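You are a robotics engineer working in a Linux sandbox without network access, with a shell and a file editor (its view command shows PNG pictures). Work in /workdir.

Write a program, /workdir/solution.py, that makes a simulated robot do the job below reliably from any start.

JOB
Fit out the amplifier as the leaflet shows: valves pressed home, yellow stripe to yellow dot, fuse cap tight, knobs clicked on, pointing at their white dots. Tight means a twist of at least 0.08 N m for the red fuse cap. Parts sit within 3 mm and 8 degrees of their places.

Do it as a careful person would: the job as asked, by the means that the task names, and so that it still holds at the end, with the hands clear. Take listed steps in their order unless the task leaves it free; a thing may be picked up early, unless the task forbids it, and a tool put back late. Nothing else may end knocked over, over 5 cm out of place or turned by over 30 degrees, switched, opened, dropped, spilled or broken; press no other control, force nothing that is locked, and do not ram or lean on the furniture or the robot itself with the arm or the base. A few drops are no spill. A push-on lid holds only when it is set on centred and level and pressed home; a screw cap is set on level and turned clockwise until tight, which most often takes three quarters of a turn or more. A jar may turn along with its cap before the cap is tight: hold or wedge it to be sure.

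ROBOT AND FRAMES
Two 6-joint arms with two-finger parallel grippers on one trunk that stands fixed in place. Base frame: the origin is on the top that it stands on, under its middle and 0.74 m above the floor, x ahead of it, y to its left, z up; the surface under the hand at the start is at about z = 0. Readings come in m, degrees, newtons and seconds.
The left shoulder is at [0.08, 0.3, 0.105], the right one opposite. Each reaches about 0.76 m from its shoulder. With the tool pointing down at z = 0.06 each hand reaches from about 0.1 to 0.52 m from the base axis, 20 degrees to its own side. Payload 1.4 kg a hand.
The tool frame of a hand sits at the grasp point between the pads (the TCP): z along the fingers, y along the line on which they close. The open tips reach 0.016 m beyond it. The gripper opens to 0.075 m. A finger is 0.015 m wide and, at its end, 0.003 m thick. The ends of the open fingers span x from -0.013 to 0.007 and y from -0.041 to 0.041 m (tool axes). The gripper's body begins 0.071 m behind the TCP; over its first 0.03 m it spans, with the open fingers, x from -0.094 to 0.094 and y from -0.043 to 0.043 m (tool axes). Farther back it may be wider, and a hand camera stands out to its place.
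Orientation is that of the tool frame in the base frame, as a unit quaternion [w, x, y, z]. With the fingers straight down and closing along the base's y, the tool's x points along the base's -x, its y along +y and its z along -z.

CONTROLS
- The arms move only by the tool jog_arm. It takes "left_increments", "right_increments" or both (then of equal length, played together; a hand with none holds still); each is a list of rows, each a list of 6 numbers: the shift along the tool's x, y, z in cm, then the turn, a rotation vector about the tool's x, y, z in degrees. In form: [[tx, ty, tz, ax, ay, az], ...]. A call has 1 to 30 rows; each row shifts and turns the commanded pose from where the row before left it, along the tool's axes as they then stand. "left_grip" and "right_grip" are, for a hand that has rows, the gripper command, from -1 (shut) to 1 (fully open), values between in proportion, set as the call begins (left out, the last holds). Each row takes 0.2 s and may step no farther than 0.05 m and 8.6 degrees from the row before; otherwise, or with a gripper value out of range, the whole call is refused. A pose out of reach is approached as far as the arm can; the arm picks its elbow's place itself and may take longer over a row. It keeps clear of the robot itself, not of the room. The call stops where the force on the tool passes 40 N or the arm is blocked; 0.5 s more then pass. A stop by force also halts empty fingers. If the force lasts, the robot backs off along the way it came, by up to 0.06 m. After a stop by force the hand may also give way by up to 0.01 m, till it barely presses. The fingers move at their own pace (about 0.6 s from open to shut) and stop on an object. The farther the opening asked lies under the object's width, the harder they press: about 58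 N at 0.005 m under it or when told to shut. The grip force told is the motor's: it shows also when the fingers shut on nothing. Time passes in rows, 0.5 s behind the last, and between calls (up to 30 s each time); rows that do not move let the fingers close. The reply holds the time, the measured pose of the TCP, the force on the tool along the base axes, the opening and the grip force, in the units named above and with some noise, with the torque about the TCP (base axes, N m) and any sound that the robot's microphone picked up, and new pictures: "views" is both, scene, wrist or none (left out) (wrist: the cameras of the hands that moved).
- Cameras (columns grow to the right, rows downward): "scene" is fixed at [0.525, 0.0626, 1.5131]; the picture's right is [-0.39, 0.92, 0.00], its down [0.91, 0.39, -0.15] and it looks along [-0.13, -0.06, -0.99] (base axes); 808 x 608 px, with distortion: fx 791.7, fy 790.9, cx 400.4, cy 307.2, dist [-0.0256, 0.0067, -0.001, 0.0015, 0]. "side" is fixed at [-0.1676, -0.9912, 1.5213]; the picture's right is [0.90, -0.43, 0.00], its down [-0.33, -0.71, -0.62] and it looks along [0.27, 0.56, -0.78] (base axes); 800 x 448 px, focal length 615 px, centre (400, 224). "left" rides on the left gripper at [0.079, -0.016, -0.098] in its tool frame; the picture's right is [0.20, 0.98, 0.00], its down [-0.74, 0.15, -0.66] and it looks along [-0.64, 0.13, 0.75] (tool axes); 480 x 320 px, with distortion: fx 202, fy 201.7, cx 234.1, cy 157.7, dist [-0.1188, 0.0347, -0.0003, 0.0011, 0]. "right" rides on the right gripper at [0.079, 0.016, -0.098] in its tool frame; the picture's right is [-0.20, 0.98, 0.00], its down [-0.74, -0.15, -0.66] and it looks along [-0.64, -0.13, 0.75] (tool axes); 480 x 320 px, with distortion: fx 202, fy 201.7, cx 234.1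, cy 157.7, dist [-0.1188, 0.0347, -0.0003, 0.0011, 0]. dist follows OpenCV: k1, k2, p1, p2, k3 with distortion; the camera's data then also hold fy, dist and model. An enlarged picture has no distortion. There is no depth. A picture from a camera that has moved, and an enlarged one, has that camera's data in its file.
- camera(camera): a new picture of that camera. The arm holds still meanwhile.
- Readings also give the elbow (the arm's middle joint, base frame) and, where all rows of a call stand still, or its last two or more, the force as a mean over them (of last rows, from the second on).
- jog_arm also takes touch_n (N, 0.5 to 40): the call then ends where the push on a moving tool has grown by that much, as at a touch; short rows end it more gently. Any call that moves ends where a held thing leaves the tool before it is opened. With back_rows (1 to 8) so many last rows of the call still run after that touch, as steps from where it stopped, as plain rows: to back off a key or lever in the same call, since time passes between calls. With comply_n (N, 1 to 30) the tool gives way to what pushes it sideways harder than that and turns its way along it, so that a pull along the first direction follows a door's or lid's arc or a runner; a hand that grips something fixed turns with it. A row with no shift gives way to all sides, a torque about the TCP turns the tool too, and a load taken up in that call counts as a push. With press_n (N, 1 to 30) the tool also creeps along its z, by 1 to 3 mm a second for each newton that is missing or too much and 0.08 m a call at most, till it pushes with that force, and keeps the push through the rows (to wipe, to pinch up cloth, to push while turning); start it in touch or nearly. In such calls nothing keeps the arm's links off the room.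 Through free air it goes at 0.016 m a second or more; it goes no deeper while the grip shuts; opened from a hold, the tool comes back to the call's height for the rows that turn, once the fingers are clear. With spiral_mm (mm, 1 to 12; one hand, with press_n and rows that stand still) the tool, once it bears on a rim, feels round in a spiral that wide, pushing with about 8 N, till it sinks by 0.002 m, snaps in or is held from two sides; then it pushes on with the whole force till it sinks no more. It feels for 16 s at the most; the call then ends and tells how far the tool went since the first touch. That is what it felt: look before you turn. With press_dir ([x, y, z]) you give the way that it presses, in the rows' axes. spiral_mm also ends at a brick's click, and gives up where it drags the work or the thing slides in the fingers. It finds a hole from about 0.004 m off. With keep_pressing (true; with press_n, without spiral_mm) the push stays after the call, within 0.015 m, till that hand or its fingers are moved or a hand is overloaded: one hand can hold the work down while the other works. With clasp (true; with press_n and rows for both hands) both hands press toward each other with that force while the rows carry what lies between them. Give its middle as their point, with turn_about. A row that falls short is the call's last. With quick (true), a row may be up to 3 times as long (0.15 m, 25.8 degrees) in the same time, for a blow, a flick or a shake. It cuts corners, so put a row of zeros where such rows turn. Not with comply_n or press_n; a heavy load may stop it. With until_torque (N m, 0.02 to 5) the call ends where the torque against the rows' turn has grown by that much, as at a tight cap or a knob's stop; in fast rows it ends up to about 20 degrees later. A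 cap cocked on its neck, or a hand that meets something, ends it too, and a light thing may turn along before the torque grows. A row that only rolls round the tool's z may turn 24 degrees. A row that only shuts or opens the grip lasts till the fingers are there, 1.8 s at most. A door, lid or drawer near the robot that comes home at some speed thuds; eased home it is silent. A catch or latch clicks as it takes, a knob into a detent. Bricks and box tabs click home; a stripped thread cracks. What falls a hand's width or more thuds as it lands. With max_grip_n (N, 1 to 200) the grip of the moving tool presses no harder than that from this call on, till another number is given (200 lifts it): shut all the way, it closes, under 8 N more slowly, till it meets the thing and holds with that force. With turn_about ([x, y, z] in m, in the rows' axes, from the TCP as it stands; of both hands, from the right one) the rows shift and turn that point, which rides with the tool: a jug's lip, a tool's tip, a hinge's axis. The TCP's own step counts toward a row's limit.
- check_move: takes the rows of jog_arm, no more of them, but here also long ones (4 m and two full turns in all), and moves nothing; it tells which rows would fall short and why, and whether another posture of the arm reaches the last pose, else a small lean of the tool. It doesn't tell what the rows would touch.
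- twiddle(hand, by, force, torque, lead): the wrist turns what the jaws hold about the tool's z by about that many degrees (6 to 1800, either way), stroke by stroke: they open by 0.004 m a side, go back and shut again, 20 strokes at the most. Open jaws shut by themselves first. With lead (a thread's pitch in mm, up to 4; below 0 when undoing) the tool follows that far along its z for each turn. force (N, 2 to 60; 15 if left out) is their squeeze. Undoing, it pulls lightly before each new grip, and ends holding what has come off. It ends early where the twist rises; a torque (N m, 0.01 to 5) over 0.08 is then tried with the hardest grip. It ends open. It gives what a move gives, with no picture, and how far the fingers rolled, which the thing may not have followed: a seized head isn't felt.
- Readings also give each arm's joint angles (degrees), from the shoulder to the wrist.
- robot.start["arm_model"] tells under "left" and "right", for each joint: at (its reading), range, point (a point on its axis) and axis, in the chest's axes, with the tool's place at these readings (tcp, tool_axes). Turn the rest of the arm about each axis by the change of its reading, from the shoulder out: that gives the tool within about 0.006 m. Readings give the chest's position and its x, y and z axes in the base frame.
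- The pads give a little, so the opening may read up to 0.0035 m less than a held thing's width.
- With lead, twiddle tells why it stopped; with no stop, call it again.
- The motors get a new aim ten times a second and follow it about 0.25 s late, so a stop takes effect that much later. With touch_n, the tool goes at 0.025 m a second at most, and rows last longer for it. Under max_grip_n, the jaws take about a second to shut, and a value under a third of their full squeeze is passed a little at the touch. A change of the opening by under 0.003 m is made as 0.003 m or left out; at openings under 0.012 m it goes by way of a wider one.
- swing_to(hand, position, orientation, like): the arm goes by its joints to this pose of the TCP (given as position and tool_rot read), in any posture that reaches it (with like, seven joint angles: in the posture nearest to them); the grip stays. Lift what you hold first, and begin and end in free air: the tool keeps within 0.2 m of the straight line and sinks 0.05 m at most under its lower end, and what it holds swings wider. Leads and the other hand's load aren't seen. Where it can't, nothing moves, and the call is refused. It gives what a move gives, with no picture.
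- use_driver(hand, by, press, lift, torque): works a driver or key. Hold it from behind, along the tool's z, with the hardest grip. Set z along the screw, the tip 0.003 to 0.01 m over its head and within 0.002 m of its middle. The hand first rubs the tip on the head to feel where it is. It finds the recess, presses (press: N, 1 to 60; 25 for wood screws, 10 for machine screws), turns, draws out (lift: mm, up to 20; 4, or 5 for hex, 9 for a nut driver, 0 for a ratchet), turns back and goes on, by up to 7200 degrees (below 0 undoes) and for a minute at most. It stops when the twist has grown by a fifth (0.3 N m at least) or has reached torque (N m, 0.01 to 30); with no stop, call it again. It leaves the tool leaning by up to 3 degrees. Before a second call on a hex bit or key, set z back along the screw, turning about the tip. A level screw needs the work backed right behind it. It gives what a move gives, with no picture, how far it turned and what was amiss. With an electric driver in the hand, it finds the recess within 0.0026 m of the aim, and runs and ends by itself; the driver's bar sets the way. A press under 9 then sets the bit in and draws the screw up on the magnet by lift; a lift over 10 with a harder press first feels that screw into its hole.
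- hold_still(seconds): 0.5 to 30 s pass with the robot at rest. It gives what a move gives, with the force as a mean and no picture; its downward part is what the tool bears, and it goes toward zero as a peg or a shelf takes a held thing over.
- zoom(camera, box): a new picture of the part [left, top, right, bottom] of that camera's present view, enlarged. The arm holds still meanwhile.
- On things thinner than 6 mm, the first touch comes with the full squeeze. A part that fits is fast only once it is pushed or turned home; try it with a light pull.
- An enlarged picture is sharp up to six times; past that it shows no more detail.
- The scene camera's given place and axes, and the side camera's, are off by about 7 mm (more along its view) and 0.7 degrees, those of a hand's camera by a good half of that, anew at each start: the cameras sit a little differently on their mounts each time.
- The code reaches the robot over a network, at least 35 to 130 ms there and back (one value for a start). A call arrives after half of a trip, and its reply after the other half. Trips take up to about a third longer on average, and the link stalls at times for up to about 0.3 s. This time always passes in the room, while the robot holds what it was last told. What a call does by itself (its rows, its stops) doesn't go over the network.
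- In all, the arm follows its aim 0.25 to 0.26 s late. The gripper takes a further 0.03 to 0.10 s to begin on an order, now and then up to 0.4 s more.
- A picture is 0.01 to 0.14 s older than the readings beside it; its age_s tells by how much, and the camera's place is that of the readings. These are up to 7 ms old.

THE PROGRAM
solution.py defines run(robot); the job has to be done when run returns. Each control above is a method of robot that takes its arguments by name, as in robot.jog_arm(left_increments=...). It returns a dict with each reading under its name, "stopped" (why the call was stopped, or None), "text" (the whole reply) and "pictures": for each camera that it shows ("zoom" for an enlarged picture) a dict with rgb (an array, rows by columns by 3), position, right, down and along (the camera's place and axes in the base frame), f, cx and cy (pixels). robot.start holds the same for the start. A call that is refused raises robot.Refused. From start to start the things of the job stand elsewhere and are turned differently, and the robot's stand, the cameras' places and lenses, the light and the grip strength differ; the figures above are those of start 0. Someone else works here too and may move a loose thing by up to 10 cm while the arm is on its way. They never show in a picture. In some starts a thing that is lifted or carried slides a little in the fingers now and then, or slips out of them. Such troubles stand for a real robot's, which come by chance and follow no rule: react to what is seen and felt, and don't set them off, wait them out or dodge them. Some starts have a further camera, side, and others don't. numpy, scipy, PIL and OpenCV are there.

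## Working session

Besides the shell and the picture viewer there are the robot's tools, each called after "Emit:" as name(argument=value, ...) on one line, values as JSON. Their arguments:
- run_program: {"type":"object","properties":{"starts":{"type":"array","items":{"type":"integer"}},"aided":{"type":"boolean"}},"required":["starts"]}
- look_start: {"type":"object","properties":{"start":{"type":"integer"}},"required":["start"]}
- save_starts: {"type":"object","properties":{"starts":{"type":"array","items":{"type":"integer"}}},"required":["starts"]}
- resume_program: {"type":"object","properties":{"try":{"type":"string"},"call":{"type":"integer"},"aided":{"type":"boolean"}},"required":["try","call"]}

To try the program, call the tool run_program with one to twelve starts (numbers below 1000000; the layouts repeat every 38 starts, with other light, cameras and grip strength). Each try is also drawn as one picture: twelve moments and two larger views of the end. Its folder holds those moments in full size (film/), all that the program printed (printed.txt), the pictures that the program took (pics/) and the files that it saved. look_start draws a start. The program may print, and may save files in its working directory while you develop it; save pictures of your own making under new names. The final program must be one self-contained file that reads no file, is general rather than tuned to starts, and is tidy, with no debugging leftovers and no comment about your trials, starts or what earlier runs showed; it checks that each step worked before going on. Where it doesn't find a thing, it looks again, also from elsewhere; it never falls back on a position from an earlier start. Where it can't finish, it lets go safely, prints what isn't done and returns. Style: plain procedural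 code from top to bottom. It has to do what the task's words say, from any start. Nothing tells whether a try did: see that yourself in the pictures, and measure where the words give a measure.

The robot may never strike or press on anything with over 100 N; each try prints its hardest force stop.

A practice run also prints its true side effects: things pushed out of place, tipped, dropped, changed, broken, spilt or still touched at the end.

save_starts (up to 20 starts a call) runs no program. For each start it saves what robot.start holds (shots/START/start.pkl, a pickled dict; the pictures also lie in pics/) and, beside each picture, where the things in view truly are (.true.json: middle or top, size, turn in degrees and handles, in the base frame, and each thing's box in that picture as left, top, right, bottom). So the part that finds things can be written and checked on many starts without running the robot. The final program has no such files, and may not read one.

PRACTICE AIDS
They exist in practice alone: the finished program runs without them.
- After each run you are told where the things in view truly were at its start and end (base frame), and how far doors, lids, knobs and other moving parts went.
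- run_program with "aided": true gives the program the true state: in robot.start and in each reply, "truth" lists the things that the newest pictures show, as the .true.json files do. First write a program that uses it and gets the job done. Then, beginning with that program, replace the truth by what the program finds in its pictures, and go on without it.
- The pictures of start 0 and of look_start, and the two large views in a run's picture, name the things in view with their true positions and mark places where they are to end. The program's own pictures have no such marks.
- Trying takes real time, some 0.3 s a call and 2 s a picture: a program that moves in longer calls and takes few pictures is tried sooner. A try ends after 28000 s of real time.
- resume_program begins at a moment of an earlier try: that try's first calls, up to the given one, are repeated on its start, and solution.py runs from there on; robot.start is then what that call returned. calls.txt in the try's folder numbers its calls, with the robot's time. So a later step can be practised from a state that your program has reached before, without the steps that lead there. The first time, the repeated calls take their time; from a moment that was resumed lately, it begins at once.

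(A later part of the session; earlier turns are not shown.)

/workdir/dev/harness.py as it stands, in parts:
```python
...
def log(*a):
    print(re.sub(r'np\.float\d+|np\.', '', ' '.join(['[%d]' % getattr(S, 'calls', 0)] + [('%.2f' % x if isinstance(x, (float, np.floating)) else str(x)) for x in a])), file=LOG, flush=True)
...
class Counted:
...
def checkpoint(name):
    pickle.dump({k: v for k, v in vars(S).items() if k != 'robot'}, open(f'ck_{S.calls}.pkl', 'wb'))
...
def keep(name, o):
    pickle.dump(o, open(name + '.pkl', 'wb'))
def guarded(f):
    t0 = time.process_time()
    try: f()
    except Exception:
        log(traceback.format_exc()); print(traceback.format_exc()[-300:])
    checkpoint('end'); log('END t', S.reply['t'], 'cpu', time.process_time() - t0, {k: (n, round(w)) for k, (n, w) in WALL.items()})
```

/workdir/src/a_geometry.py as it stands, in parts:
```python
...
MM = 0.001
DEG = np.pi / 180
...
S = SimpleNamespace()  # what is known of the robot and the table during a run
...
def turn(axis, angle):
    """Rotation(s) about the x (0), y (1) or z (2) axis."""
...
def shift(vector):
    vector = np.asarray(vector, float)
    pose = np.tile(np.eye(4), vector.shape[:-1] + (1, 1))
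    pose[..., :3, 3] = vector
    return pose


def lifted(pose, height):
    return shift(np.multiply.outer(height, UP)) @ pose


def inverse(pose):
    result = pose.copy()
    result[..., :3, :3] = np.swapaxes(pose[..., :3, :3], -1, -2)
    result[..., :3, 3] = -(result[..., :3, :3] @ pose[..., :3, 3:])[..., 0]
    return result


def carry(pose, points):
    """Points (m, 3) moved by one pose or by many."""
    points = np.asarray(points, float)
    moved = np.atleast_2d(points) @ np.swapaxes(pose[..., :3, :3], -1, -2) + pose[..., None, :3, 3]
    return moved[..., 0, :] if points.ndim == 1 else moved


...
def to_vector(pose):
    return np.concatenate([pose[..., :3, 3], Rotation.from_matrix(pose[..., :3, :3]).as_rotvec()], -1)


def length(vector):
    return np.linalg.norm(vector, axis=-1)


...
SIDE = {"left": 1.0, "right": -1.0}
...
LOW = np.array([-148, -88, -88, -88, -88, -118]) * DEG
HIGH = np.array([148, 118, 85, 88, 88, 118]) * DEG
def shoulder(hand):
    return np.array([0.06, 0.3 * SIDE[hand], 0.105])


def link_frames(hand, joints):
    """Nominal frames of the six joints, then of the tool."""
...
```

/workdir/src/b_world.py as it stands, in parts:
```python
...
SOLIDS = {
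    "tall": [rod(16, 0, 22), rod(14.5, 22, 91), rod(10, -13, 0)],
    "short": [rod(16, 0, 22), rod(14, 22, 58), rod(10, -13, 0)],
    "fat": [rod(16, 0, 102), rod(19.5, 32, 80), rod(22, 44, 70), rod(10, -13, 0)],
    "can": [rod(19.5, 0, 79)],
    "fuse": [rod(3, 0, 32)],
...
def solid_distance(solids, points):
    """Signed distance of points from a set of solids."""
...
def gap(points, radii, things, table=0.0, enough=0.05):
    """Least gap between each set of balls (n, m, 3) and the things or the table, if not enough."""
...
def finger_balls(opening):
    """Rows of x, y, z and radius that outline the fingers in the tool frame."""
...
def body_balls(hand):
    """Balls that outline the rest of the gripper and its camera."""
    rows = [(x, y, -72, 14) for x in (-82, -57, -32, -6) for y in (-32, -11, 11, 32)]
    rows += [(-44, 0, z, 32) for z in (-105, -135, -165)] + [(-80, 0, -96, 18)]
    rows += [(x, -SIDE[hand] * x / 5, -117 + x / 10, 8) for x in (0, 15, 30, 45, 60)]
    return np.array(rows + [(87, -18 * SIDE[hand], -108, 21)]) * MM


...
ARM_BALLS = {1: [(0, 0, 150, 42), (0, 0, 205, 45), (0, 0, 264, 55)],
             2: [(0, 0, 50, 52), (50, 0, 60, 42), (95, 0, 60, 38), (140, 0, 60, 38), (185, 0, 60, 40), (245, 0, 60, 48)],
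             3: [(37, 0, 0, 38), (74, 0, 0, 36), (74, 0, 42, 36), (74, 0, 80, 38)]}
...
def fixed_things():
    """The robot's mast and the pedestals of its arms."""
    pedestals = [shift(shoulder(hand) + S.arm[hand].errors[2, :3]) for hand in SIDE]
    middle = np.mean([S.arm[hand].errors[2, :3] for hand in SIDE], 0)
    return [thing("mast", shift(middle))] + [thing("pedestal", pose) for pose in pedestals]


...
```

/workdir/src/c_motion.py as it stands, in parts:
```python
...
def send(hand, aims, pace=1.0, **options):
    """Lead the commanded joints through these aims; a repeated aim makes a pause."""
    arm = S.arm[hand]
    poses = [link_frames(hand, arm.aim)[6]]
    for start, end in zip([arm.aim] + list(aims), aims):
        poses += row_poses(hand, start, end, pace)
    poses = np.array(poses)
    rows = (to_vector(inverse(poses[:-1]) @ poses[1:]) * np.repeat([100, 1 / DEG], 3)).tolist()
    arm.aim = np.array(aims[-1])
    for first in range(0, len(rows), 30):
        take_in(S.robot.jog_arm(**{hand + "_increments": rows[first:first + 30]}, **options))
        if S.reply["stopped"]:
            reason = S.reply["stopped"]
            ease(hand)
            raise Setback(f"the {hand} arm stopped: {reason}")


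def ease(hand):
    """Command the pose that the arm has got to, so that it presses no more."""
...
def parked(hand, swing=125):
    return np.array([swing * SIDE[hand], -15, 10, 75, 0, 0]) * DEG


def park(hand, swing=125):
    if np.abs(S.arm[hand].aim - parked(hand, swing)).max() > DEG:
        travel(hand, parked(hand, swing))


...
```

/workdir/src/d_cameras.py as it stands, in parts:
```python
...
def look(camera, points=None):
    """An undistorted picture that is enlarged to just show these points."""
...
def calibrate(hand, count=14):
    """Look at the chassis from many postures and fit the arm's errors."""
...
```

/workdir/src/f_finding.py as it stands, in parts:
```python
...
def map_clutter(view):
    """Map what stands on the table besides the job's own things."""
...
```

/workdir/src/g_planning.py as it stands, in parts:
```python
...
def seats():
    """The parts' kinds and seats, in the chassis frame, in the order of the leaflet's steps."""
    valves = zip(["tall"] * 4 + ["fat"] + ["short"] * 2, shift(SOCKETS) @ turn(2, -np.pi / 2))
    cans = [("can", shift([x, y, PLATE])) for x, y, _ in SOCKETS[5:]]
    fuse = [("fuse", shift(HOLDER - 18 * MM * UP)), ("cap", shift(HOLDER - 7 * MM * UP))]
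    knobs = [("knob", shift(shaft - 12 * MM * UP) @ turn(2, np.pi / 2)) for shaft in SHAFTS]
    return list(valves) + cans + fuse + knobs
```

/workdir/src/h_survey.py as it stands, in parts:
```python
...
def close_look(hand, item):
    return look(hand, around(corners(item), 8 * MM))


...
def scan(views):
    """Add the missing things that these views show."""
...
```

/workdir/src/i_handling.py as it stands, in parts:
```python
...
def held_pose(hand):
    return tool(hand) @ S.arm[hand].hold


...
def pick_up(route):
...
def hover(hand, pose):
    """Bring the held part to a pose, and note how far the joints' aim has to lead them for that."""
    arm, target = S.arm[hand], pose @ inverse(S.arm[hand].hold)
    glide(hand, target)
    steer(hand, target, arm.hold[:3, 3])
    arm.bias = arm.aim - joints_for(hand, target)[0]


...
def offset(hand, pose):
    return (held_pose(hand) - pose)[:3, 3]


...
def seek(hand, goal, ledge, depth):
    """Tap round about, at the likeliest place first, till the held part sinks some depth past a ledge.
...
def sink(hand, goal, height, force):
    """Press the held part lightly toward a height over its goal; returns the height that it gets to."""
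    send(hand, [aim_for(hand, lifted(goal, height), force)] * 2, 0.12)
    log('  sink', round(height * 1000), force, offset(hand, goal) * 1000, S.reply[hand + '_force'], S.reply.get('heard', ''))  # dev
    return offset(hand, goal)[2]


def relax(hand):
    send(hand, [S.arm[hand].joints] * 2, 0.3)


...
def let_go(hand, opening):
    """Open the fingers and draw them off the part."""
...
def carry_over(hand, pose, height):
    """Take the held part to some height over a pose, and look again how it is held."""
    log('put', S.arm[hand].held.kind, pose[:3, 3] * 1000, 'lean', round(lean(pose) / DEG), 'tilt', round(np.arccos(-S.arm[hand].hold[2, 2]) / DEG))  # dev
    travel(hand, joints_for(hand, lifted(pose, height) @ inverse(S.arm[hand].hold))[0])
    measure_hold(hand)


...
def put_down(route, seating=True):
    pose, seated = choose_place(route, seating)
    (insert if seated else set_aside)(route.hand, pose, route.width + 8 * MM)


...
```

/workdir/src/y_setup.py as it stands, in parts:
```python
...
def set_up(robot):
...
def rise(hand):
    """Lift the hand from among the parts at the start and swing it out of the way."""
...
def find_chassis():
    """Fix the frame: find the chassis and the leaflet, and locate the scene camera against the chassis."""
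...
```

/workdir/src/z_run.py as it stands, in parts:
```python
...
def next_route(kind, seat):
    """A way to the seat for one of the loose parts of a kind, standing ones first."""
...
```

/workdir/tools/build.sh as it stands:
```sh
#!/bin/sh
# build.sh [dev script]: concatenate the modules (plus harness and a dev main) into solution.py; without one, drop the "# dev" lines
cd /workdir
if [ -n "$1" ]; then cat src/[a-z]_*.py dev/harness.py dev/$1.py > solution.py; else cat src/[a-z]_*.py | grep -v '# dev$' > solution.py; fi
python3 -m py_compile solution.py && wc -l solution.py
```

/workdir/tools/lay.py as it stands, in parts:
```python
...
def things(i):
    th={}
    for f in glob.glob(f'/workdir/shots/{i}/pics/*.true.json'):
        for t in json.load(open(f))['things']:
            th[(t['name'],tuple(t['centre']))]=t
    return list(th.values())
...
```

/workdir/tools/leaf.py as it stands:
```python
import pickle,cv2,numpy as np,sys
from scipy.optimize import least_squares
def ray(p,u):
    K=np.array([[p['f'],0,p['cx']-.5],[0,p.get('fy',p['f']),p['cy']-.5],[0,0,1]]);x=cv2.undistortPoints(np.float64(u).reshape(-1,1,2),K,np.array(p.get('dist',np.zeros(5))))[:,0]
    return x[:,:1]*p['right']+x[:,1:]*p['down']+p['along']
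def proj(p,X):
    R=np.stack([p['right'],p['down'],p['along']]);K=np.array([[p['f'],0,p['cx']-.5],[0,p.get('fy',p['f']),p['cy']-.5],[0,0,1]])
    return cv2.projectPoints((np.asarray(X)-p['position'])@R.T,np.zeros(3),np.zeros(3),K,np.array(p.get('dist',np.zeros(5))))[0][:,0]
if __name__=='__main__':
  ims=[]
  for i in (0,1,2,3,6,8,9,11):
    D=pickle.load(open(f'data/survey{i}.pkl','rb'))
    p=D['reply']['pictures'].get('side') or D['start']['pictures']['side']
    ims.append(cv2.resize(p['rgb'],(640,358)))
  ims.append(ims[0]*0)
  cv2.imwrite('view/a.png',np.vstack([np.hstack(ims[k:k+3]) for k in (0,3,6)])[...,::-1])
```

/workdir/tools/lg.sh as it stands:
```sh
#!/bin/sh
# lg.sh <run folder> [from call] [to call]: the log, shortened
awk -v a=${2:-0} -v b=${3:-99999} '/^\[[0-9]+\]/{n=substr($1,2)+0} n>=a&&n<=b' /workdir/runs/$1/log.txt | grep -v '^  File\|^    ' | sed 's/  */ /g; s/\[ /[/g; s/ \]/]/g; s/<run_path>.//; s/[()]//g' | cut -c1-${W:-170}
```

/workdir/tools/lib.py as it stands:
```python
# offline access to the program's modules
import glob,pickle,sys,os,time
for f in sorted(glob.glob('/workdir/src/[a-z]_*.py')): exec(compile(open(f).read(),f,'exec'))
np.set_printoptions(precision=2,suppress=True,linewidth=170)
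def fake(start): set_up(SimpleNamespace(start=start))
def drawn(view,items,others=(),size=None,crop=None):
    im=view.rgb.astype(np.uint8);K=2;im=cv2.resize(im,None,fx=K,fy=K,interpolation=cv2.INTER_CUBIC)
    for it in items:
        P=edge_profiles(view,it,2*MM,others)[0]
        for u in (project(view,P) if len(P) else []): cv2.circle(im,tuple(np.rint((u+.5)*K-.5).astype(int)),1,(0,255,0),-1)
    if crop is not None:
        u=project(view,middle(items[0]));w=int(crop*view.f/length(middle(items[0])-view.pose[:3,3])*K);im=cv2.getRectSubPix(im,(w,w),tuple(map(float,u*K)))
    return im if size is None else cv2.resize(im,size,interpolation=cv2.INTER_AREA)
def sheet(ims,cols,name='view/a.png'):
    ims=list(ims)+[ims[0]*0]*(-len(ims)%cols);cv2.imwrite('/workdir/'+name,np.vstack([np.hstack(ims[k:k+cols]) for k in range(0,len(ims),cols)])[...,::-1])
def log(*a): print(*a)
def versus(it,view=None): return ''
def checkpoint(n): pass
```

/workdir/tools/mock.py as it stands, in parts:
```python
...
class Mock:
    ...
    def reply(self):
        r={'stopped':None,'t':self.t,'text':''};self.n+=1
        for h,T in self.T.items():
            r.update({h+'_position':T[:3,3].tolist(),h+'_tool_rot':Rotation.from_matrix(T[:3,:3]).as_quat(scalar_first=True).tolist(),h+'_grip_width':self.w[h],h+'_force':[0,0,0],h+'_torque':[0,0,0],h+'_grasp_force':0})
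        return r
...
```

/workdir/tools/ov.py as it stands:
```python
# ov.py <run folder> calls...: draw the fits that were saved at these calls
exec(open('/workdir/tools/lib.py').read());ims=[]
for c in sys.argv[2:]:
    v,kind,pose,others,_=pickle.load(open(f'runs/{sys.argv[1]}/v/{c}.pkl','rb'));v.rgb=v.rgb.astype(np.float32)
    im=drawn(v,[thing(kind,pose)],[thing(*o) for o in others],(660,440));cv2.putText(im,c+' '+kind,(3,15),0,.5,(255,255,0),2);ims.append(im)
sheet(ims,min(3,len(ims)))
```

```bash
cd /workdir && ls view pics data | head -60; cat tools/leaf2.py | head -30
```

```text
data:
close3.pkl
survey0.pkl
survey1.pkl
survey10.pkl
survey11.pkl
survey12.pkl
survey2.pkl
survey3.pkl
survey4.pkl
survey5.pkl
survey6.pkl
survey7.pkl
survey8.pkl
survey9.pkl
things38.pkl
things39.pkl
things40.pkl
things41.pkl
things42.pkl
things43.pkl
things44.pkl
things45.pkl
things46.pkl
things47.pkl
things48.pkl
things49.pkl

pics:

view:
a.png
ba1.pkl
lay0.png
lay20.png
sc0.png
sc12.png
sc18.png
sc24.png
sc30.png
sc36.png
sc6.png
import sys;sys.path.insert(0,'tools')
from leaf import *
obs=[];ims=[]
for i in (2,6,9,12,4,3,0):
    D=pickle.load(open(f'data/survey{i}.pkl','rb'));p=D['reply']['pictures']['scene']
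    nut=[t['centre'] for t in D['reply']['truth'] if 'thumb' in t['name']][0]
    off=np.array([nut[0]-.212,nut[1]-.72,0])
    w=cv2.GaussianBlur(p['rgb'],(0,0),1).min(2);u=proj(p,[np.array([.64,-.27,.133])+off])[0].astype(int)
    ref=np.percentile(w[max(0,u[1]-25):u[1]+25,max(0,u[0]-25):u[0]+25],75)
    m=cv2.morphologyEx((w>ref*.87).astype(np.uint8),cv2.MORPH_CLOSE,np.ones((9,9)))
    n,l=cv2.connectedComponents(m);k=np.bincount(l[max(0,u[1]-25):u[1]+25,max(0,u[0]-25):u[0]+25].ravel())[1:].argmax()+1
    h=cv2.convexHull(np.argwhere(l==k)[:,::-1].astype(np.int32));q=cv2.approxPolyN(h,4)[0]
    obs.append((p,off,q));im=p['rgb'].copy();cv2.polylines(im,[q.astype(np.int32)],True,(255,0,0),1);ims.append(im)
def corners(x,off): 
    X,Y,W,dx,H=x;return np.array([[X,Y-W/2,0],[X,Y+W/2,0],[X+dx,Y+W/2,H],[X+dx,Y-W/2,H]])+off
def res(x):
    return np.concatenate([np.linalg.norm(proj(p,corners(x,o))[:,None]-q,axis=2).min(1) for p,o,q in obs])
r=least_squares(res,[.58,-.27,.38,.1,.27],loss='cauchy',f_scale=5);print(r.x.round(3),r.fun.round())
for (p,o,q),im in zip(obs,ims):cv2.polylines(im,[proj(p,corners(r.x,o)).astype(np.int32)],True,(0,255,0),1)
cv2.imwrite('view/a.png',cv2.resize(np.vstack([np.hstack(ims[:3]),np.hstack(ims[3:6])]),None,fx=.6,fy=.6,interpolation=cv2.INTER_AREA)[...,::-1])
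```

```bash
cd /workdir && python3 - <<'E'
p='src/c_motion.py';s=open(p).read()
s=s.replace('''        if S.reply["stopped"]:
            reason = S.reply["stopped"]
            ease(hand)
''','''        reason = S.reply["stopped"] or next((told for key, told in S.reply.items() if "out of reach" in key), None)
        if reason:
            ease(hand)
''')
open(p,'w').write(s)
E
cat > dev/x1.py <<'E'
def self_probe():
    rise('left'); rise('right'); out = []; rng = np.random.default_rng(1)
    for hand in ('left', 'right'):
      for home in (parked(hand, 60), parked(hand, 0), parked(hand, -40)):
        send(hand, [home] * 2)
        q = rng.uniform(LOW + 2 * DEG, HIGH - 2 * DEG, (30000, 6)); q[:, 2] = np.maximum(q[:, 2], -55 * DEG); q[:, 4] = np.clip(q[:, 4], -80 * DEG, 80 * DEG)
        b = np.vstack([finger_balls(.075), body_balls(hand)]); fr = link_frames(hand, q); P = carry(fr[6], b[:, :3])
        own = np.minimum((solid_distance(SOLIDS['upper arm'], carry(inverse(fr[1]) @ fr[6], b[:, :3])) - b[:, 3]).min(1), gap(P, b[:, 3], fixed_things(), -1, .1))
        ok = (own < .01) & (own > -.03) & (fr[6][:, 2, 3] > 0) & (fr[6][:, 2, 3] < .3) & (fr[6][:, 2, 2] < .3) & (fr[6][:, 0, 3] > 0)
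        for t in q[ok][:90 if hand == 'left' else 40]:
            path = np.vstack([np.linspace(home, home + .5 * (t - home), 8)[:-1], np.linspace(home + .5 * (t - home), t, 24)])
            T = link_frames(hand, path)[6]
            rows = (to_vector(inverse(T[:-1]) @ T[1:]) * np.repeat([100, 1 / DEG], 3)).tolist()
            try: r = S.robot.check_move(**{hand + '_increments': rows})['text']
            except S.robot.Refused as e: r = 'REFUSED ' + str(e)
            out.append((hand, path, r))
        keep('probe', out)
      send(hand, [parked(hand)] * 2)
def cap_probe():
    for hand in SIDE: rise(hand)
    find_chassis()
    lf = S.things[1]; look('scene', carry(lf.pose, [[-.21, 0, 0], [.21, .3, 0], [.21, 0, 0], [-.21, .3, 0]]))
    look('scene', carry(lf.pose, [[-.21, 0, 0], [0, .15, 0]])); look('scene', carry(lf.pose, [[0, 0, 0], [.21, .15, 0]]))
    calibrate('right'); park('right')
    views = [look('scene')]; scan(views); map_clutter(views[0])
    for it in S.things: it.checked = True
    global SIDE_ALL
    gc = grip_costs
    globals()['grip_costs'] = lambda hand, *a: gc(hand, *a) + (np.inf if hand == 'left' else 0)
    C = S.chassis.pose; fuse, cap = [C @ s for k, s in seats() if k in ('fuse', 'cap')]
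    r = next_route('fuse', fuse); pick_up(r); put_down(r)
    r = next_route('cap', cap); pick_up(r); h = r.hand; it = r.item
    carry_over(h, cap, .024); goal = seek(h, cap, .017, .003); checkpoint('on')
    def tell(name):
        v = close_look(h, it); it.pose = held_pose(h)
        log(name, offset(h, cap) * 1000, [(t['name'][:9], t['centre'], t['yaw']) for t in S.truth if 'fuse' in t['name']], S.reply[h + '_force'], S.reply[h + '_torque'])
    hover(h, lifted(cap, .009)); goal = cap
    for F in (2, 5, 9, 13, 17):
        sink(h, goal, .004, F); tell('F%d' % F)
    relax(h); tell('relaxed'); checkpoint('r')
    for a in (20, 40):
        sink(h, goal @ turn(2, -a * DEG), .004, 3); tell('turn %d' % a)
    let_go(h, .035); tell('free'); checkpoint('free')
def run(robot):
    S.calls = 0; set_up(Counted(robot)); S.truth = robot.start.get('truth')
    for t in S.truth or []:
        if 'chassis' in t['name']: S.true_chassis = t
    guarded(cap_probe if S.true_chassis['centre'][0] > .38 else self_probe)
E
tools/build.sh x1
```

```text
2142 solution.py
```

Emit:
run_program(starts=[38,39], aided=true)

```text
start 38: the program ran to its end; ended at 141 s after 104 calls; force stops 0; side effects: none; picture: runs/029_start38/film.png
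truly, at the start (base frame, m): amplifier chassis middle [0.406, 0.035, 0.052], turned -90.0 degrees; screening can middle [0.338, -0.37, 0.04], turned -59.0 degrees; screening can middle [0.409, -0.247, 0.04], turned -169.0 degrees; cartridge fuse middle [0.335, -0.277, 0.02], turned -96.0 degrees; tall valve middle [0.28, 0.439, 0.015], turned -173.0 degrees; tall valve middle [0.36, 0.269, 0.057], turned -90.0 degrees; tall valve middle [0.513, 0.287, 0.015], turned -21.0 degrees; tall valve middle [0.449, 0.411, 0.015], turned -91.0 degrees; fat valve middle [0.612, 0.208, 0.023], turned 152.0 degrees; short valve middle [0.165, 0.198, 0.016], turned -12.0 degrees; short valve middle [0.341, -0.217, 0.041], turned -96.0 degrees; red fuse cap middle [0.238, -0.312, 0.013], turned -86.0 degrees; cream knob middle [0.251, -0.034, 0.009], turned -177.0 degrees; cream knob middle [0.206, -0.143, 0.009], turned -41.0 degrees; cream knob middle [0.202, -0.194, 0.009], turned 161.0 degrees; large valve block middle [0.36, 0.302, 0.009], turned -90.0 degrees
truly, at the end (base frame, m): amplifier chassis middle [0.406, 0.035, 0.052], turned -90.0 degrees; screening can middle [0.338, -0.37, 0.04], turned -59.0 degrees; screening can middle [0.409, -0.247, 0.04], turned -169.0 degrees; tall valve middle [0.28, 0.439, 0.015], turned -173.0 degrees; tall valve middle [0.36, 0.269, 0.057], turned -90.0 degrees; tall valve middle [0.513, 0.287, 0.015], turned -21.0 degrees; tall valve middle [0.449, 0.411, 0.015], turned -91.0 degrees; fat valve middle [0.612, 0.208, 0.023], turned 152.0 degrees; short valve middle [0.165, 0.198, 0.016], turned -12.0 degrees; short valve middle [0.341, -0.217, 0.041], turned -96.0 degrees; red fuse cap middle [0.253, -0.224, 0.013], turned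 -84.0 degrees; cream knob middle [0.251, -0.034, 0.009], turned -177.0 degrees; cream knob middle [0.206, -0.143, 0.009], turned -41.0 degrees; cream knob middle [0.202, -0.194, 0.009], turned 161.0 degrees; small valve block middle [0.339, -0.244, 0.009], turned -96.0 degrees; leaflet middle [0.639, -0.27, 0.133], turned -90.0 degrees
on.py", line 1703, in pick_up
    reach_for(hand, item, route.grip, route.opening)
    ~~~~~~~~~^^^^^^^^^^^^^^^^^^^^^^^^^^^^^^^^^^^^^^^
  File "solution.py", line 1678, in reach_for
    raise Setback(f"the {NAMES[item.kind]} is not where it was")
<run_path>.Setback: the fuse cap is not where it was

start 39: the program ran to its end; ended at 57 s after 400 calls; force stops 0; side effects: none; picture: runs/029_start39/film.png
truly, at the start (base frame, m): amplifier chassis middle [0.323, 0.189, 0.052], turned -88.0 degrees; screening can middle [0.086, 0.132, 0.04], turned 103.0 degrees; screening can middle [0.174, -0.167, 0.04], turned -112.0 degrees; cartridge fuse middle [0.409, -0.103, 0.02], turned -90.0 degrees; tall valve middle [0.193, 0.558, 0.015], turned -120.0 degrees; tall valve middle [0.31, 0.419, 0.057], turned -90.0 degrees; tall valve middle [0.274, 0.562, 0.015], turned 15.0 degrees; tall valve middle [0.346, 0.599, 0.015], turned -121.0 degrees; fat valve middle [0.38, 0.419, 0.062], turned -90.0 degrees; short valve middle [0.08, 0.468, 0.016], turned -49.0 degrees; short valve middle [0.354, -0.055, 0.018], turned 177.0 degrees; red fuse cap middle [0.272, -0.112, 0.013], turned 165.0 degrees; cream knob middle [0.251, -0.02, 0.009], turned 161.0 degrees; cream knob middle [0.074, 0.064, 0.009], turned 150.0 degrees; cream knob middle [0.131, -0.113, 0.009], turned -83.0 degrees; large valve block middle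 [0.31, 0.452, 0.009], turned -90.0 degrees
truly, at the end (base frame, m): amplifier chassis middle [0.323, 0.189, 0.052], turned -88.0 degrees; screening can middle [0.086, 0.132, 0.04], turned 103.0 degrees; screening can middle [0.174, -0.167, 0.04], turned -112.0 degrees; tall valve middle [0.193, 0.558, 0.015], turned -120.0 degrees; tall valve middle [0.31, 0.419, 0.057], turned -90.0 degrees; tall valve middle [0.274, 0.562, 0.015], turned 15.0 degrees; tall valve middle [0.346, 0.599, 0.015], turned -121.0 degrees; fat valve middle [0.38, 0.419, 0.062], turned -90.0 degrees; short valve middle [0.08, 0.468, 0.016], turned -49.0 degrees; short valve middle [0.354, -0.055, 0.018], turned 177.0 degrees; red fuse cap middle [0.272, -0.112, 0.013], turned 165.0 degrees; cream knob middle [0.251, -0.02, 0.009], turned 161.0 degrees; cream knob middle [0.074, 0.064, 0.009], turned 150.0 degrees; cream knob middle [0.131, -0.113, 0.009], turned -83.0 degrees; large valve block middle [0.31, 0.452, 0.009], turned -90.0 degrees
```

```bash
cd /workdir && export OMP_NUM_THREADS=1 OPENBLAS_NUM_THREADS=1 && python3 - <<'E'
import pickle,re,collections
D=pickle.load(open('runs/029_start39/probe.pkl','rb'));print(len(D))
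for d in D[:5]:print(d[2][:700],'\n')
print(collections.Counter(m for d in D for m in set(re.findall(r'row \d+: ([^;]*);',d[2]))))
E
ls runs/029_start38/pics | head -12; tools/lg.sh 029_start38 | cut -c1-150 | tail -22
```

```text
390
left hand would fall short: row 16, 17, 18, 19, 20, 21, 22, 23, 24, 25, 26, 27, 28, 29, 30 (row 16: the arm would meet the robot's body; short by 0.005 m and 3.0 degrees; no clear posture reaches the last pose from here; it does with the tool turned by [-1.0, 11.0, -11.0] degrees about the base axes) 

every row is in reach 

left hand would fall short: row 24, 25, 26, 27, 28, 29, 30 (row 24: the arm would meet the robot's body; short by 0.004 m and 1.0 degrees; no clear posture reaches the last pose from here; it does with the tool turned by [10.0, 25.0, -13.0] degrees about the base axes) 

left hand would fall short: row 23, 24, 25, 26, 27, 28, 29, 30 (row 23: the arm would meet the robot's body; short by 0.004 m and 3.0 degrees; another posture of the arm reaches the last pose) 

left hand would fall short: row 30 (row 30: the arm would meet the robot's body; short by 0.019 m and 5.0 degrees; no clear posture reaches the last pose from here) 

Counter({"the arm would meet the robot's body": 248, 'the arm would meet the other arm': 17, "the arm can't take that pose from this posture": 1})
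000_left.json
000_left.png
000_right.json
000_right.png
000_scene.json
000_scene.png
000_side.json
000_side.png
005_zoom.json
005_zoom.png
006_zoom.json
006_zoom.png
[70] scan scene ca74 ca74 ca74 ta71 fu70 sh69 ta68 ta64 fa63 kn61 kn60 kn52 sh74 ta69 missing []
[70] === leg fuse right cost 2.2 at [33.7 -26.5 2.] lean 0 tilt 20 h 32 open 20 t 68
[73] reach fuse right 0.64 [-1.8 -3. -0.] | err [-3.4 -2.8 -0.] lean 0/0
[83] hold 0.43 0.42 apart 1.3 moved [-0.7 -0.4 0.3] [0.2 0.2 -0.] w 5.1 | err [-3.5 -4.6 0.2] lean 1/0
[83] put fuse [348.1 51.2 56.] lean 0 tilt 20
[85] hold 0.38 0.39 apart 1.5 moved [-0.7 -0.4 0.3] [0.3 0.7 -0.1] w 5.1 | err [1.6 0.4 -1.6] lean 0/1
[93] tap 18 [0. 0.] [-1.2 -0.9 15.9] [-1.0, -0.6, 5.0]
[94] tap 18 [0.5 0.5] [-0.7 -0.7 15.6] [-1.4, -1.1, 4.0]
[95] tap 18 [0.5 0.5] [-0. 0.6 15.8] [0.4, 0.5, 5.3]
[96] tap 18 [1.5 -0.5] [1.9 -1.9 4.3] [-0.2, 0.2, 0.2]
[97] sink 0 3 [0.4 0. -3.6] [0.6, 0.9, 2.5] 
[101] seated 0.66 [-0.1 -0.4 0.1 0. 0. 0.] False | err [-1. -0.4 0.1] lean 0/0
[101] === leg cap right cost 0.4 at [24. -30.1 1.3] lean 0 tilt 20 h 21 open 40 t 135
[104] reach cap right 0.04 [2.3 -4. 0.] | err [-12.8 -91.9 0.] lean 0/0
[104] Traceback most recent call last:
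Setback: the fuse cap is not where it was

[104] END t 140.90 cpu 31.43 {'jog_arm': 48, 71, 'zoom': 56, 44}
```

```bash
cd /workdir && export OMP_NUM_THREADS=1 OPENBLAS_NUM_THREADS=1 && python3 - <<'E'
import cv2,numpy as np
ims=[cv2.imread(f'runs/029_start38/pics/{n}') for n in sorted(__import__('os').listdir('runs/029_start38/pics')) if n.endswith('zoom.png')][2:5]
print([i.shape for i in ims])
cv2.imwrite('view/a.png',np.hstack(ims[1:]))
E
cat > /tmp/q.py <<'E'
exec(open('/workdir/tools/lib.py').read());import re
fake(pickle.load(open('shots/39/start.pkl','rb')))
for a in S.arm.values():a.errors=a.errors*0
D=pickle.load(open('runs/029_start39/probe.pkl','rb'));R=[]
for hand,path,t in D:
    m=re.search(r"row (\d+): the arm would meet the robot's body; short by ([\d.]+) m and ([\d.]+)",t)
    if not m:continue
    k=int(m[1]);T=link_frames(hand,path[k-1:k+1])[6];st=to_vector(inverse(T[0])@T[1])
    f=np.clip(max(float(m[2])/length(st[:3]),0) if length(st[:3])/.001>length(st[3:])/DEG else float(m[3])*DEG/length(st[3:]),0,1)
    q=path[k]-f*(path[k]-path[k-1])
    fr=link_frames(hand,q);b=np.vstack([finger_balls(.075),body_balls(hand)]);P=carry(fr[6],b[:,:3])
    L=np.array(ARM_BALLS[3])*MM;P=np.vstack([P,carry(fr[3],L[:,:3])]);rad=np.r_[b[:,3],L[:,3]];b=np.vstack([b,L+[9,0,0,0]])
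    ds={k:solid_distance(SOLIDS[k],carry(inverse(f),P))-rad for k,f in (('upper arm',fr[1]),('pedestal',shift(shoulder(hand))),('mast',np.eye(4)))}
    L=np.array(ARM_BALLS[1]+ARM_BALLS[2])*MM;P2=np.vstack([carry(fr[1],L[:3,:3]),carry(fr[2],L[3:,:3])])
    am=(solid_distance(SOLIDS['mast'],P2)-L[:,3]).min()
    k=min(ds,key=lambda k:ds[k].min())
    R.append((k,ds[k].min()*1000,am*1000,b[ds[k].argmin()]*1000,q/DEG,hand,carry(inverse(fr[1]) if k=='upper arm' else shift(-shoulder(hand)) if k=='pedestal' else np.eye(4),P[ds[k].argmin()])*1000))
for k in ('upper arm','pedestal','mast'):
    r=sorted([x for x in R if x[0]==k],key=lambda x:-x[1]);print(k,len(r),np.percentile([x[1] for x in r],[0,10,50,90,100]))
    for x in r[:12]:print('  %.0f %.0f'%x[1:3],x[3].round(),x[4].round(),x[5][0],x[6].round())
E
python3 /tmp/q.py
```

```text
[(609, 808, 3), (609, 808, 3), (609, 808, 3)]
upper arm 142 [-18.95  -8.93   2.39  13.15 196.19]
  196 56 [9037.    0.    0.   38.] [ -71.   76.  -51.   27.  -60. -102.] l [140.   0. 508.]
  180 11 [9074.    0.   80.   38.] [ 80.  82. -47. -68. -67. -59.] r [ 22.   0. 518.]
  36 92 [  87.  -18. -108.   21.] [-64.  13.  43.  57.  37. -33.] l [ 89. -33. -11.]
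  31 197 [9074.    0.    0.   36.] [-30. -41.  75.  34. -66.  79.] l [ 99.  -0. -27.]
  30 154 [  87.   18. -108.   21.] [ 93. -54.  66.  43.  -3. -50.] r [ 20. -93. -24.]
  29 123 [ -44.    0. -105.   32.] [-94. -40.  72.  44.  54. -90.] l [ 87.  50. -48.]
  28 275 [  87.  -18. -108.   21.] [ 57.  15.  43.  66. -42.  60.] l [ 80.  39. -10.]
  27 289 [  87.  -18. -108.   21.] [74. 20. 30. 81.  1. 27.] l [ 78.  44. 114.]
  19 281 [  87.   18. -108.   21.] [-93.  17.  50.  66.  50.   8.] r [53. 68. 96.]
  15 207 [  87.   18. -108.   21.] [ 11.  -9.  72.  47. -61. -33.] r [  4. -78.  61.]
  15 192 [ -6. -32. -72.  14.] [  7. -32.  68.  53.  38.  54.] l [ 33.  67. -37.]
  14 97 [  0.  44. -26.   6.] [ 73. -30.  48.  71.   7. -51.] l [ 52.   9. -36.]
pedestal 74 [-33.11 -12.9    3.25  23.56  37.9 ]
  38 52 [  87.  -18. -108.   21.] [-75.  -3.  46.  67.  55. -63.] l [   8. -117.  -41.]
  30 162 [  87.  -18. -108.   21.] [-48.   7.  46.  63.  41. -55.] l [  35. -112.  -47.]
  27 219 [-5. 39. 16.  2.] [ -7.  11.  46.  71. -29. -26.] l [ 52. -80. -71.]
  27 193 [ 5. 39. 16.  2.] [ 28.  15.  40.  79.  17. -71.] r [ 45.  48. -60.]
  26 199 [-5. 39. 16.  2.] [-26.   2.  49.  68. -25. -52.] l [  27. -105.  -70.]
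  24 6 [9037.    0.    0.   38.] [ 81.  76.  60.  15. -10. -59.] r [  17.  109. -167.]
  24 227 [  87.  -18. -108.   21.] [ 17.   5.  64.  46.  63. -73.] l [  77.   16. -131.]
  24 330 [  87.  -18. -108.   21.] [ 33.  54.  37.  70. -39.  51.] l [ 58.  76. -56.]
  23 272 [ -5. -39.  16.   2.] [-53.  15.  35.  76.  -2.  13.] r [  36. -108.  -74.]
  19 198 [  87.  -18. -108.   21.] [-33.  54.  38.  69.  43. -36.] l [ 57. -69. -61.]
  17 255 [-83.  48. -53.  10.] [120.  10.  54.  55. -48. -49.] l [-23. 127. -99.]
  16 267 [  5. -39.  16.   2.] [ 73.  11.  38.  75.  21. -42.] l [  29.  118. -103.]
mast 32 [-74.85 -56.1  -13.73 119.91 188.1 ]
  188 6 [9037.    0.    0.   38.] [-82.  64. -53.  23.  13.  -7.] l [ 135. -235.  211.]
  180 11 [9037.    0.    0.   38.] [-80.  78. -38. -51.  43. -87.] l [ 153. -232.   51.]
  179 1 [9037.    0.    0.   38.] [ 82.  74. -40. -21. -49. -44.] r [134. 242.  86.]
  120 8 [9037.    0.    0.   38.] [ 81.  57. -10.  -1. -57. -83.] r [131. 174.  88.]
  118 70 [-49.  48. -44.  10.] [ 68.  50. -18.  45.  77. -83.] r [109. 152.  95.]
  96 -7 [9037.    0.    0.   38.] [ 84.  56.  -1. -49. -45. -49.] r [106. 162.  83.]
  91 62 [  87.  -18. -108.   21.] [-69.  59. -45.  66. -68.  -7.] l [133. -84. 152.]
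  85 1 [9037.    0.    0.   38.] [-84.  48.   2.  -8.  35. 112.] l [ 105. -146.  111.]
  49 84 [  87.  -18. -108.   21.] [-66.  38.   4.  16. -45. -39.] l [106. -67. 105.]
  30 25 [9037.    0.    0.   38.] [-77.  40.  35.  64.  38. -17.] l [126.  24.  61.]
  22 -52 [-51. -48. -53.  10.] [-96.  45. -19.  79.  34.  47.] l [ 51. -76.  64.]
  12 -42 [9037.    0.    0.   38.] [ 94.  33.  21. -35. -54. -55.] r [ 34.  89. 149.]
```

View /workdir/view/a.png

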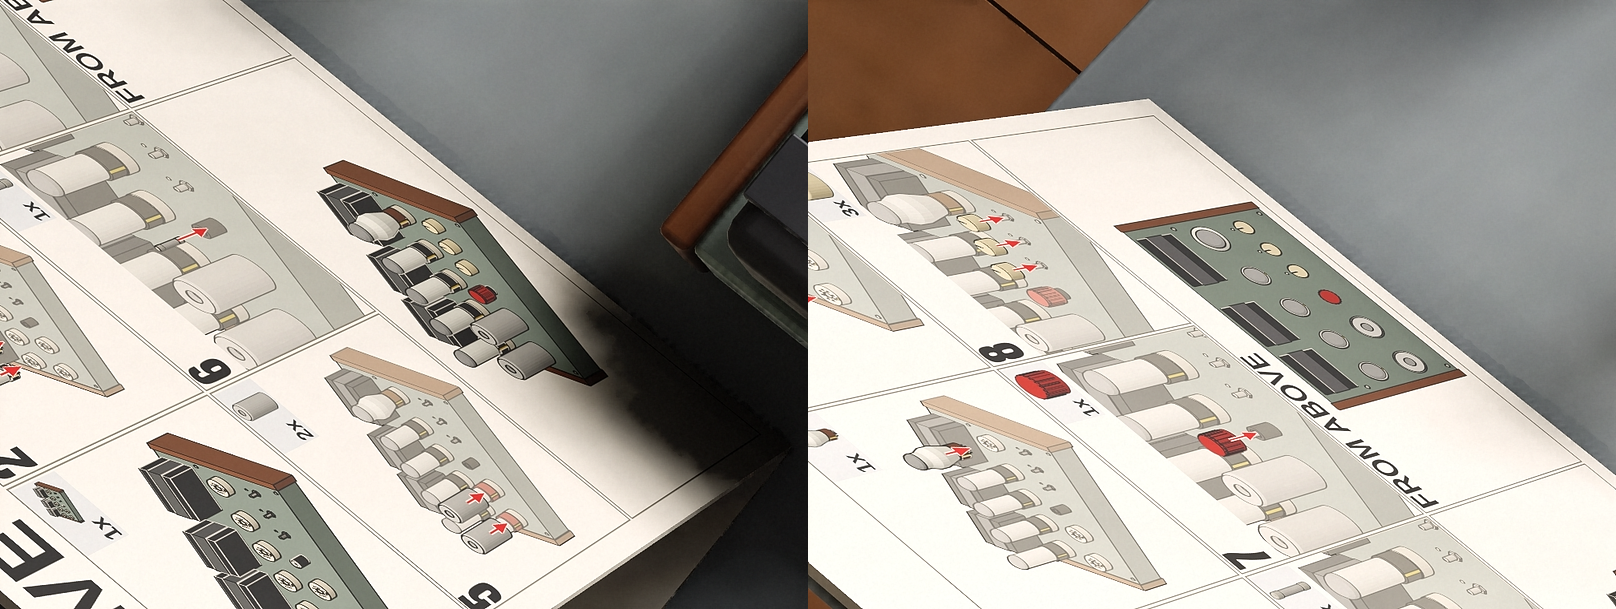

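```bash
cd /workdir && python3 - <<'E'
import cv2,numpy as np,os
ims=[cv2.imread(f'runs/029_start38/pics/{n}') for n in sorted(os.listdir('runs/029_start38/pics')) if n.endswith('zoom.png')][3:5]
a=cv2.rotate(ims[1][350:500,350:530],cv2.ROTATE_90_CLOCKWISE);b=cv2.rotate(ims[0][170:320,90:270],cv2.ROTATE_90_CLOCKWISE)
cv2.imwrite('view/a.png',cv2.resize(np.hstack([b,a]),None,fx=4,fy=4,interpolation=cv2.INTER_CUBIC))
E
grep -i fuse runs/01[89]*/log.txt runs/019*/log.txt 2>/dev/null | head; grep -h -A25 '===== fuse\|fuse' runs/019*/log.txt | grep truth | head -8
```

```text
runs/019_start3/log.txt:[112] ===== fuse
runs/019_start3/log.txt:[129] checkpoint fuse t 172.8
runs/019_start3/log.txt:[112] ===== fuse
runs/019_start3/log.txt:[129] checkpoint fuse t 172.8
[129]   truth ([0.295, -0.037, 0.103], -59.0, 2, [0.087, 0.119])
[135]   truth ([0.293, -0.035, 0.08], -59.0, 5, [0.064, 0.097])
[138]   truth ([0.293, -0.034, 0.074], -59.0, 5, [0.057, 0.09])
[143]   truth ([0.293, -0.034, 0.071], -58.0, 4, [0.054, 0.087])
[146]   truth ([0.292, -0.034, 0.068], -58.0, 0, [0.052, 0.084])
```

View /workdir/view/a.png

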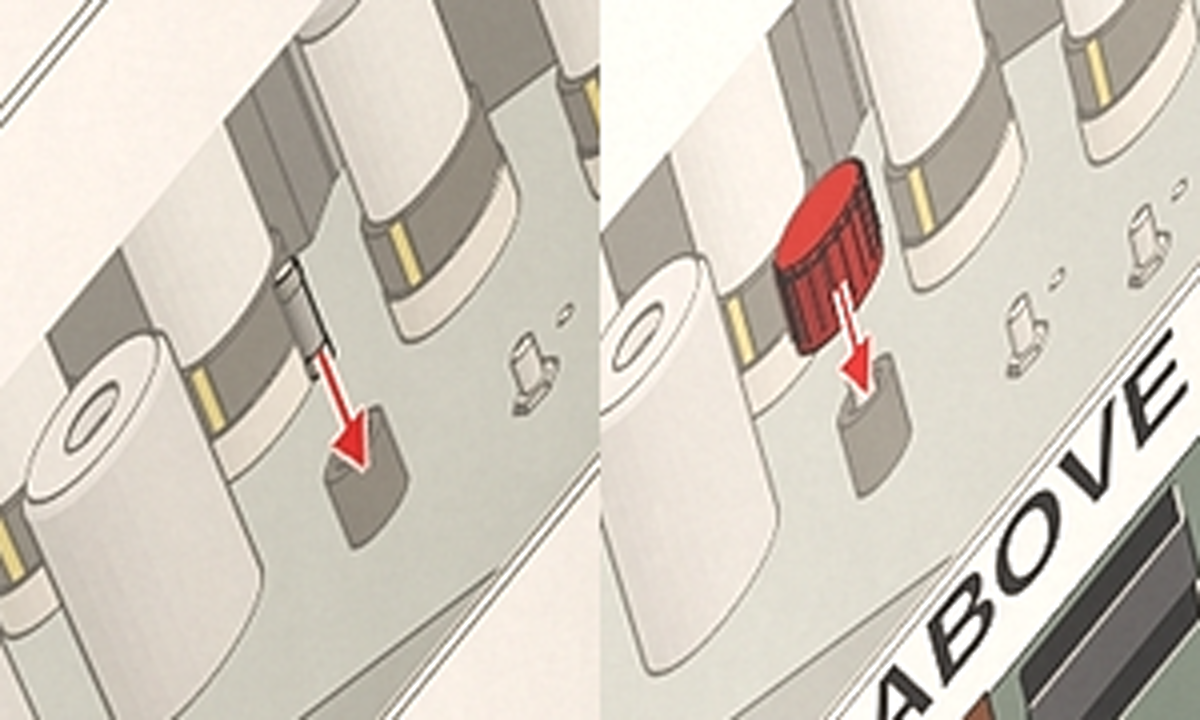

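```bash
cd /workdir && export OMP_NUM_THREADS=1 OPENBLAS_NUM_THREADS=1 && tools/lg.sh 028_start38 1577 | grep -v 'cap\|scan scene' | cut -c1-150 | head -75; python3 tools/ov.py 028_start38 1449 1458 1460
```

```text
[1577] sink 0 2.50 [93. 76.1 129.] [-0.6, 0.4, 0.3] 
[1587] inspect knob 4 [0.08] 0.13 spun True 0.44 | err [-40.3 47.3 22.2] lean 0/0 spin 94
[1627] scan left ca39 missing ['knob']
[1720] inspect knob 4 [0.17] 0.17 spun False 0.28 | err [54.9 586.3 0.] lean 0/0 spin 86
[1801] === leg knob right cost 1.9 at [20.8 -13.3 0.9] lean 0 tilt 0 h 14 open 38 t 2827
[1805] reach knob right 0.33 [-1.9 1.2 0.] | err [-1.2 -0.2 -0.] lean 0/0 spin 1
[1814] hold 0.30 0.31 apart 0.2 moved [-0.8 0.1 -0.] [-0.1 -0.5 -0.] w 23.0 | err [-0.8 0.1 0.8] lean 0/0 spin 1
[1814] put knob [348.9 -37.8 56.] lean 0 tilt 1
[1816] hold 0.35 0.56 apart 2.5 SLID moved [-1.1 -0.1 -1.8] [-0. -15.1 -0.] w 23.0 | err [0.5 -3. 1.3] lean 15/1
[1816] spin 1.11 82.58
[1816] SETBACK a pose is out of the right arm's reach
[1820] hold 0.54 0.58 apart 2.1 moved [1.8 -0.1 -0.] [-0.5 1.8 0.] w 24.0 | err [-5.3 4.6 -13.2] lean 24/97
[1820] SETBACK a pose is out of the left arm's reach
[1823] hold 0.54 0.54 apart 2.2 moved [1.3 -0.4 0.] [-0.2 0.9 0.] w 24.0 | err [-5.5 4.1 -12.2] lean 24/97
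[1823] SETBACK a pose is out of the left arm's reach
[1826] hold 0.54 0.57 apart 1.3 moved [-0.1 0.1 -0.] [-0.5 -1.1 -0.] w 24.0 | err [-4.3 4.8 -11.3] lean 26/96
[1826] SETBACK a pose is out of the left arm's reach
[1829] hold 0.56 0.57 apart 2.5 moved [1.3 -0.4 0.] [-0.1 0.7 0.] w 24.0 | err [-5.6 4.4 -11.7] lean 23/95
[1829] SETBACK a pose is out of the left arm's reach
[1832] hold 0.53 0.60 apart 4.5 moved [0.1 0.2 -0.] [-0.5 -0.4 -0.] w 24.0 | err [-6.7 4.2 -12.2] lean 25/96
[1832] SETBACK a pose is out of the left arm's reach
[1835] hold 0.54 0.62 apart 2.6 moved [0.1 0.3 -0.] [-0.6 -0.6 -0.] w 24.0 | err [-4.4 4.7 -11.3] lean 24/95
[1835] SETBACK a pose is out of the left arm's reach
[1838] hold 0.56 0.58 apart 1.4 moved [1.4 -0.3 0.] [-0.2 0.9 0.] w 24.0 | err [-5.2 4. -12.] lean 23/95
[1838] SETBACK a pose is out of the left arm's reach
[1841] hold 0.55 0.60 apart 6.0 SLID moved [5.5 -0.1 -3.5] [0. 2.7 -0.] w 24.0 | err [-11.4 2.9 -10.4] lean 23/96
[1841] SETBACK a pose is out of the left arm's reach
[1844] hold 0.51 0.51 apart 0.5 moved [-1.6 -0.7 0.] [-0.2 -0.6 -0.1] w 24.0 | err [-1.3 -6.3 -11.5] lean 25/106
[1844] SETBACK a pose is out of the left arm's reach
[1850] inspect knob 2 [0.22] 0.22 spun True 0.35 | err [-13.3 105.2 -70.8] lean 69/32
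[1917] inspect knob 4 [0.14] 0.14 spun False 0.08 | err [47.9 708.2 -0.] lean 0/0 spin 86
[2012] === leg knob right cost 3.4 at [25. -2.2 0.9] lean 0 tilt 10 h 14 open 38 t 3044
[2015] reach knob right 0.47 [1.2 0. 0.] | err [-0.6 0.8 -0.] lean 0/0 spin 3
[2025] hold 0.44 0.42 apart 0.9 moved [0.2 0.3 -0.] [-0.2 -0.1 0.] w 23.0 | err [-0.8 0.2 0.7] lean 0/0 spin 4
[2025] put knob [349.3 -78.8 56.] lean 0 tilt 10
[2027] hold 0.52 0.51 apart 0.9 moved [0.2 0.3 -0.] [-0. 0.6 0.] w 23.0 | err [-1. -0.8 0.1] lean 1/0 spin 4
[2035] tap 12 [0. 0.] [-1.3 -0.1 2.3] [0.7, -0.2, 0.0]
[2036] sink 0 3 [-0. 0.3 0.6] [0.2, 0.9, 4.2] 
[2037] sink 1 20 [-0.2 -0.9 -1.2] [-0.5, 0.1, 18.1] snap
[2038] relaxed [1.2 -0.4 -0.5] [0.5 0. 0.4]
[2042] seated 0.45 [-0. -0.4 -1.4 -0. 0. 0.] False | err [-1. -0.5 -1.4] lean 0/0 spin 4
[2044] END t 3088.70 cpu 209.38 {'jog_arm': 1476, 2986, 'zoom': 567, 285, 'swing_to': 1, 1}
```

View /workdir/view/a.png

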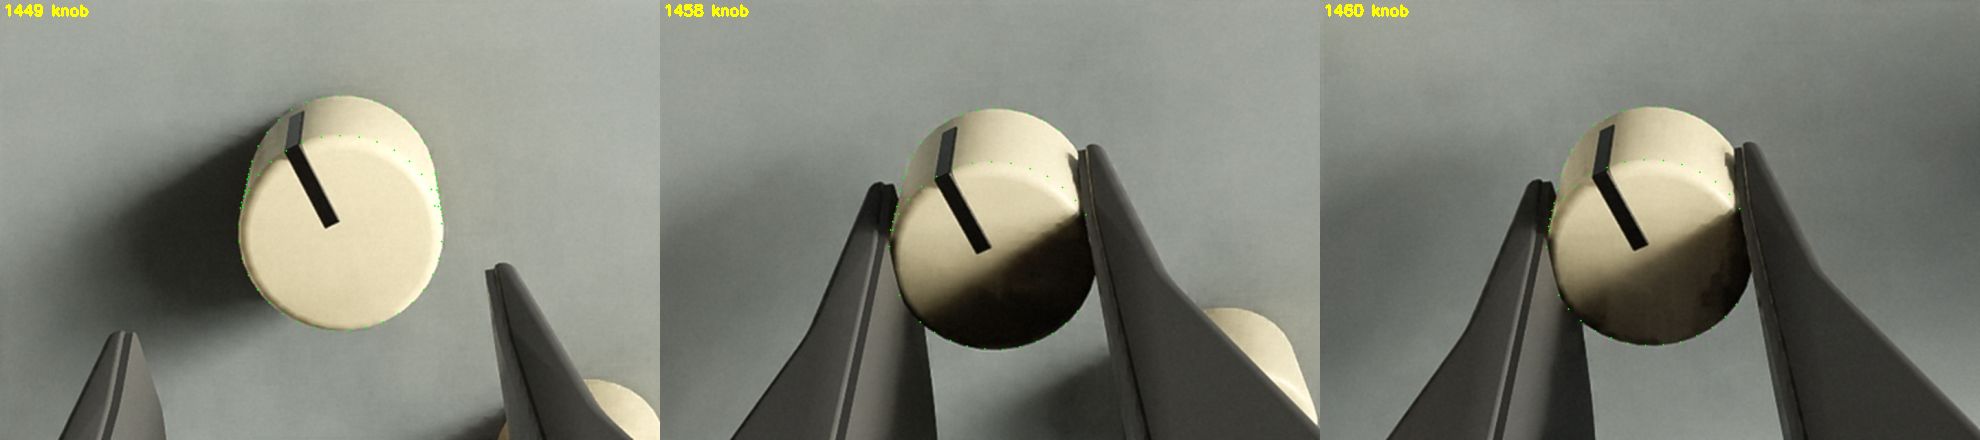

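```bash
cd /workdir && export OMP_NUM_THREADS=1 OPENBLAS_NUM_THREADS=1 && sed -i 's/(660,440)/(450,300)/; s/min(3,len(ims))/min(4,len(ims))/' tools/ov.py && python3 tools/ov.py 028_start38 1805 1816 2015 2027 2042 808 792 726
```

```text
(no output)
```

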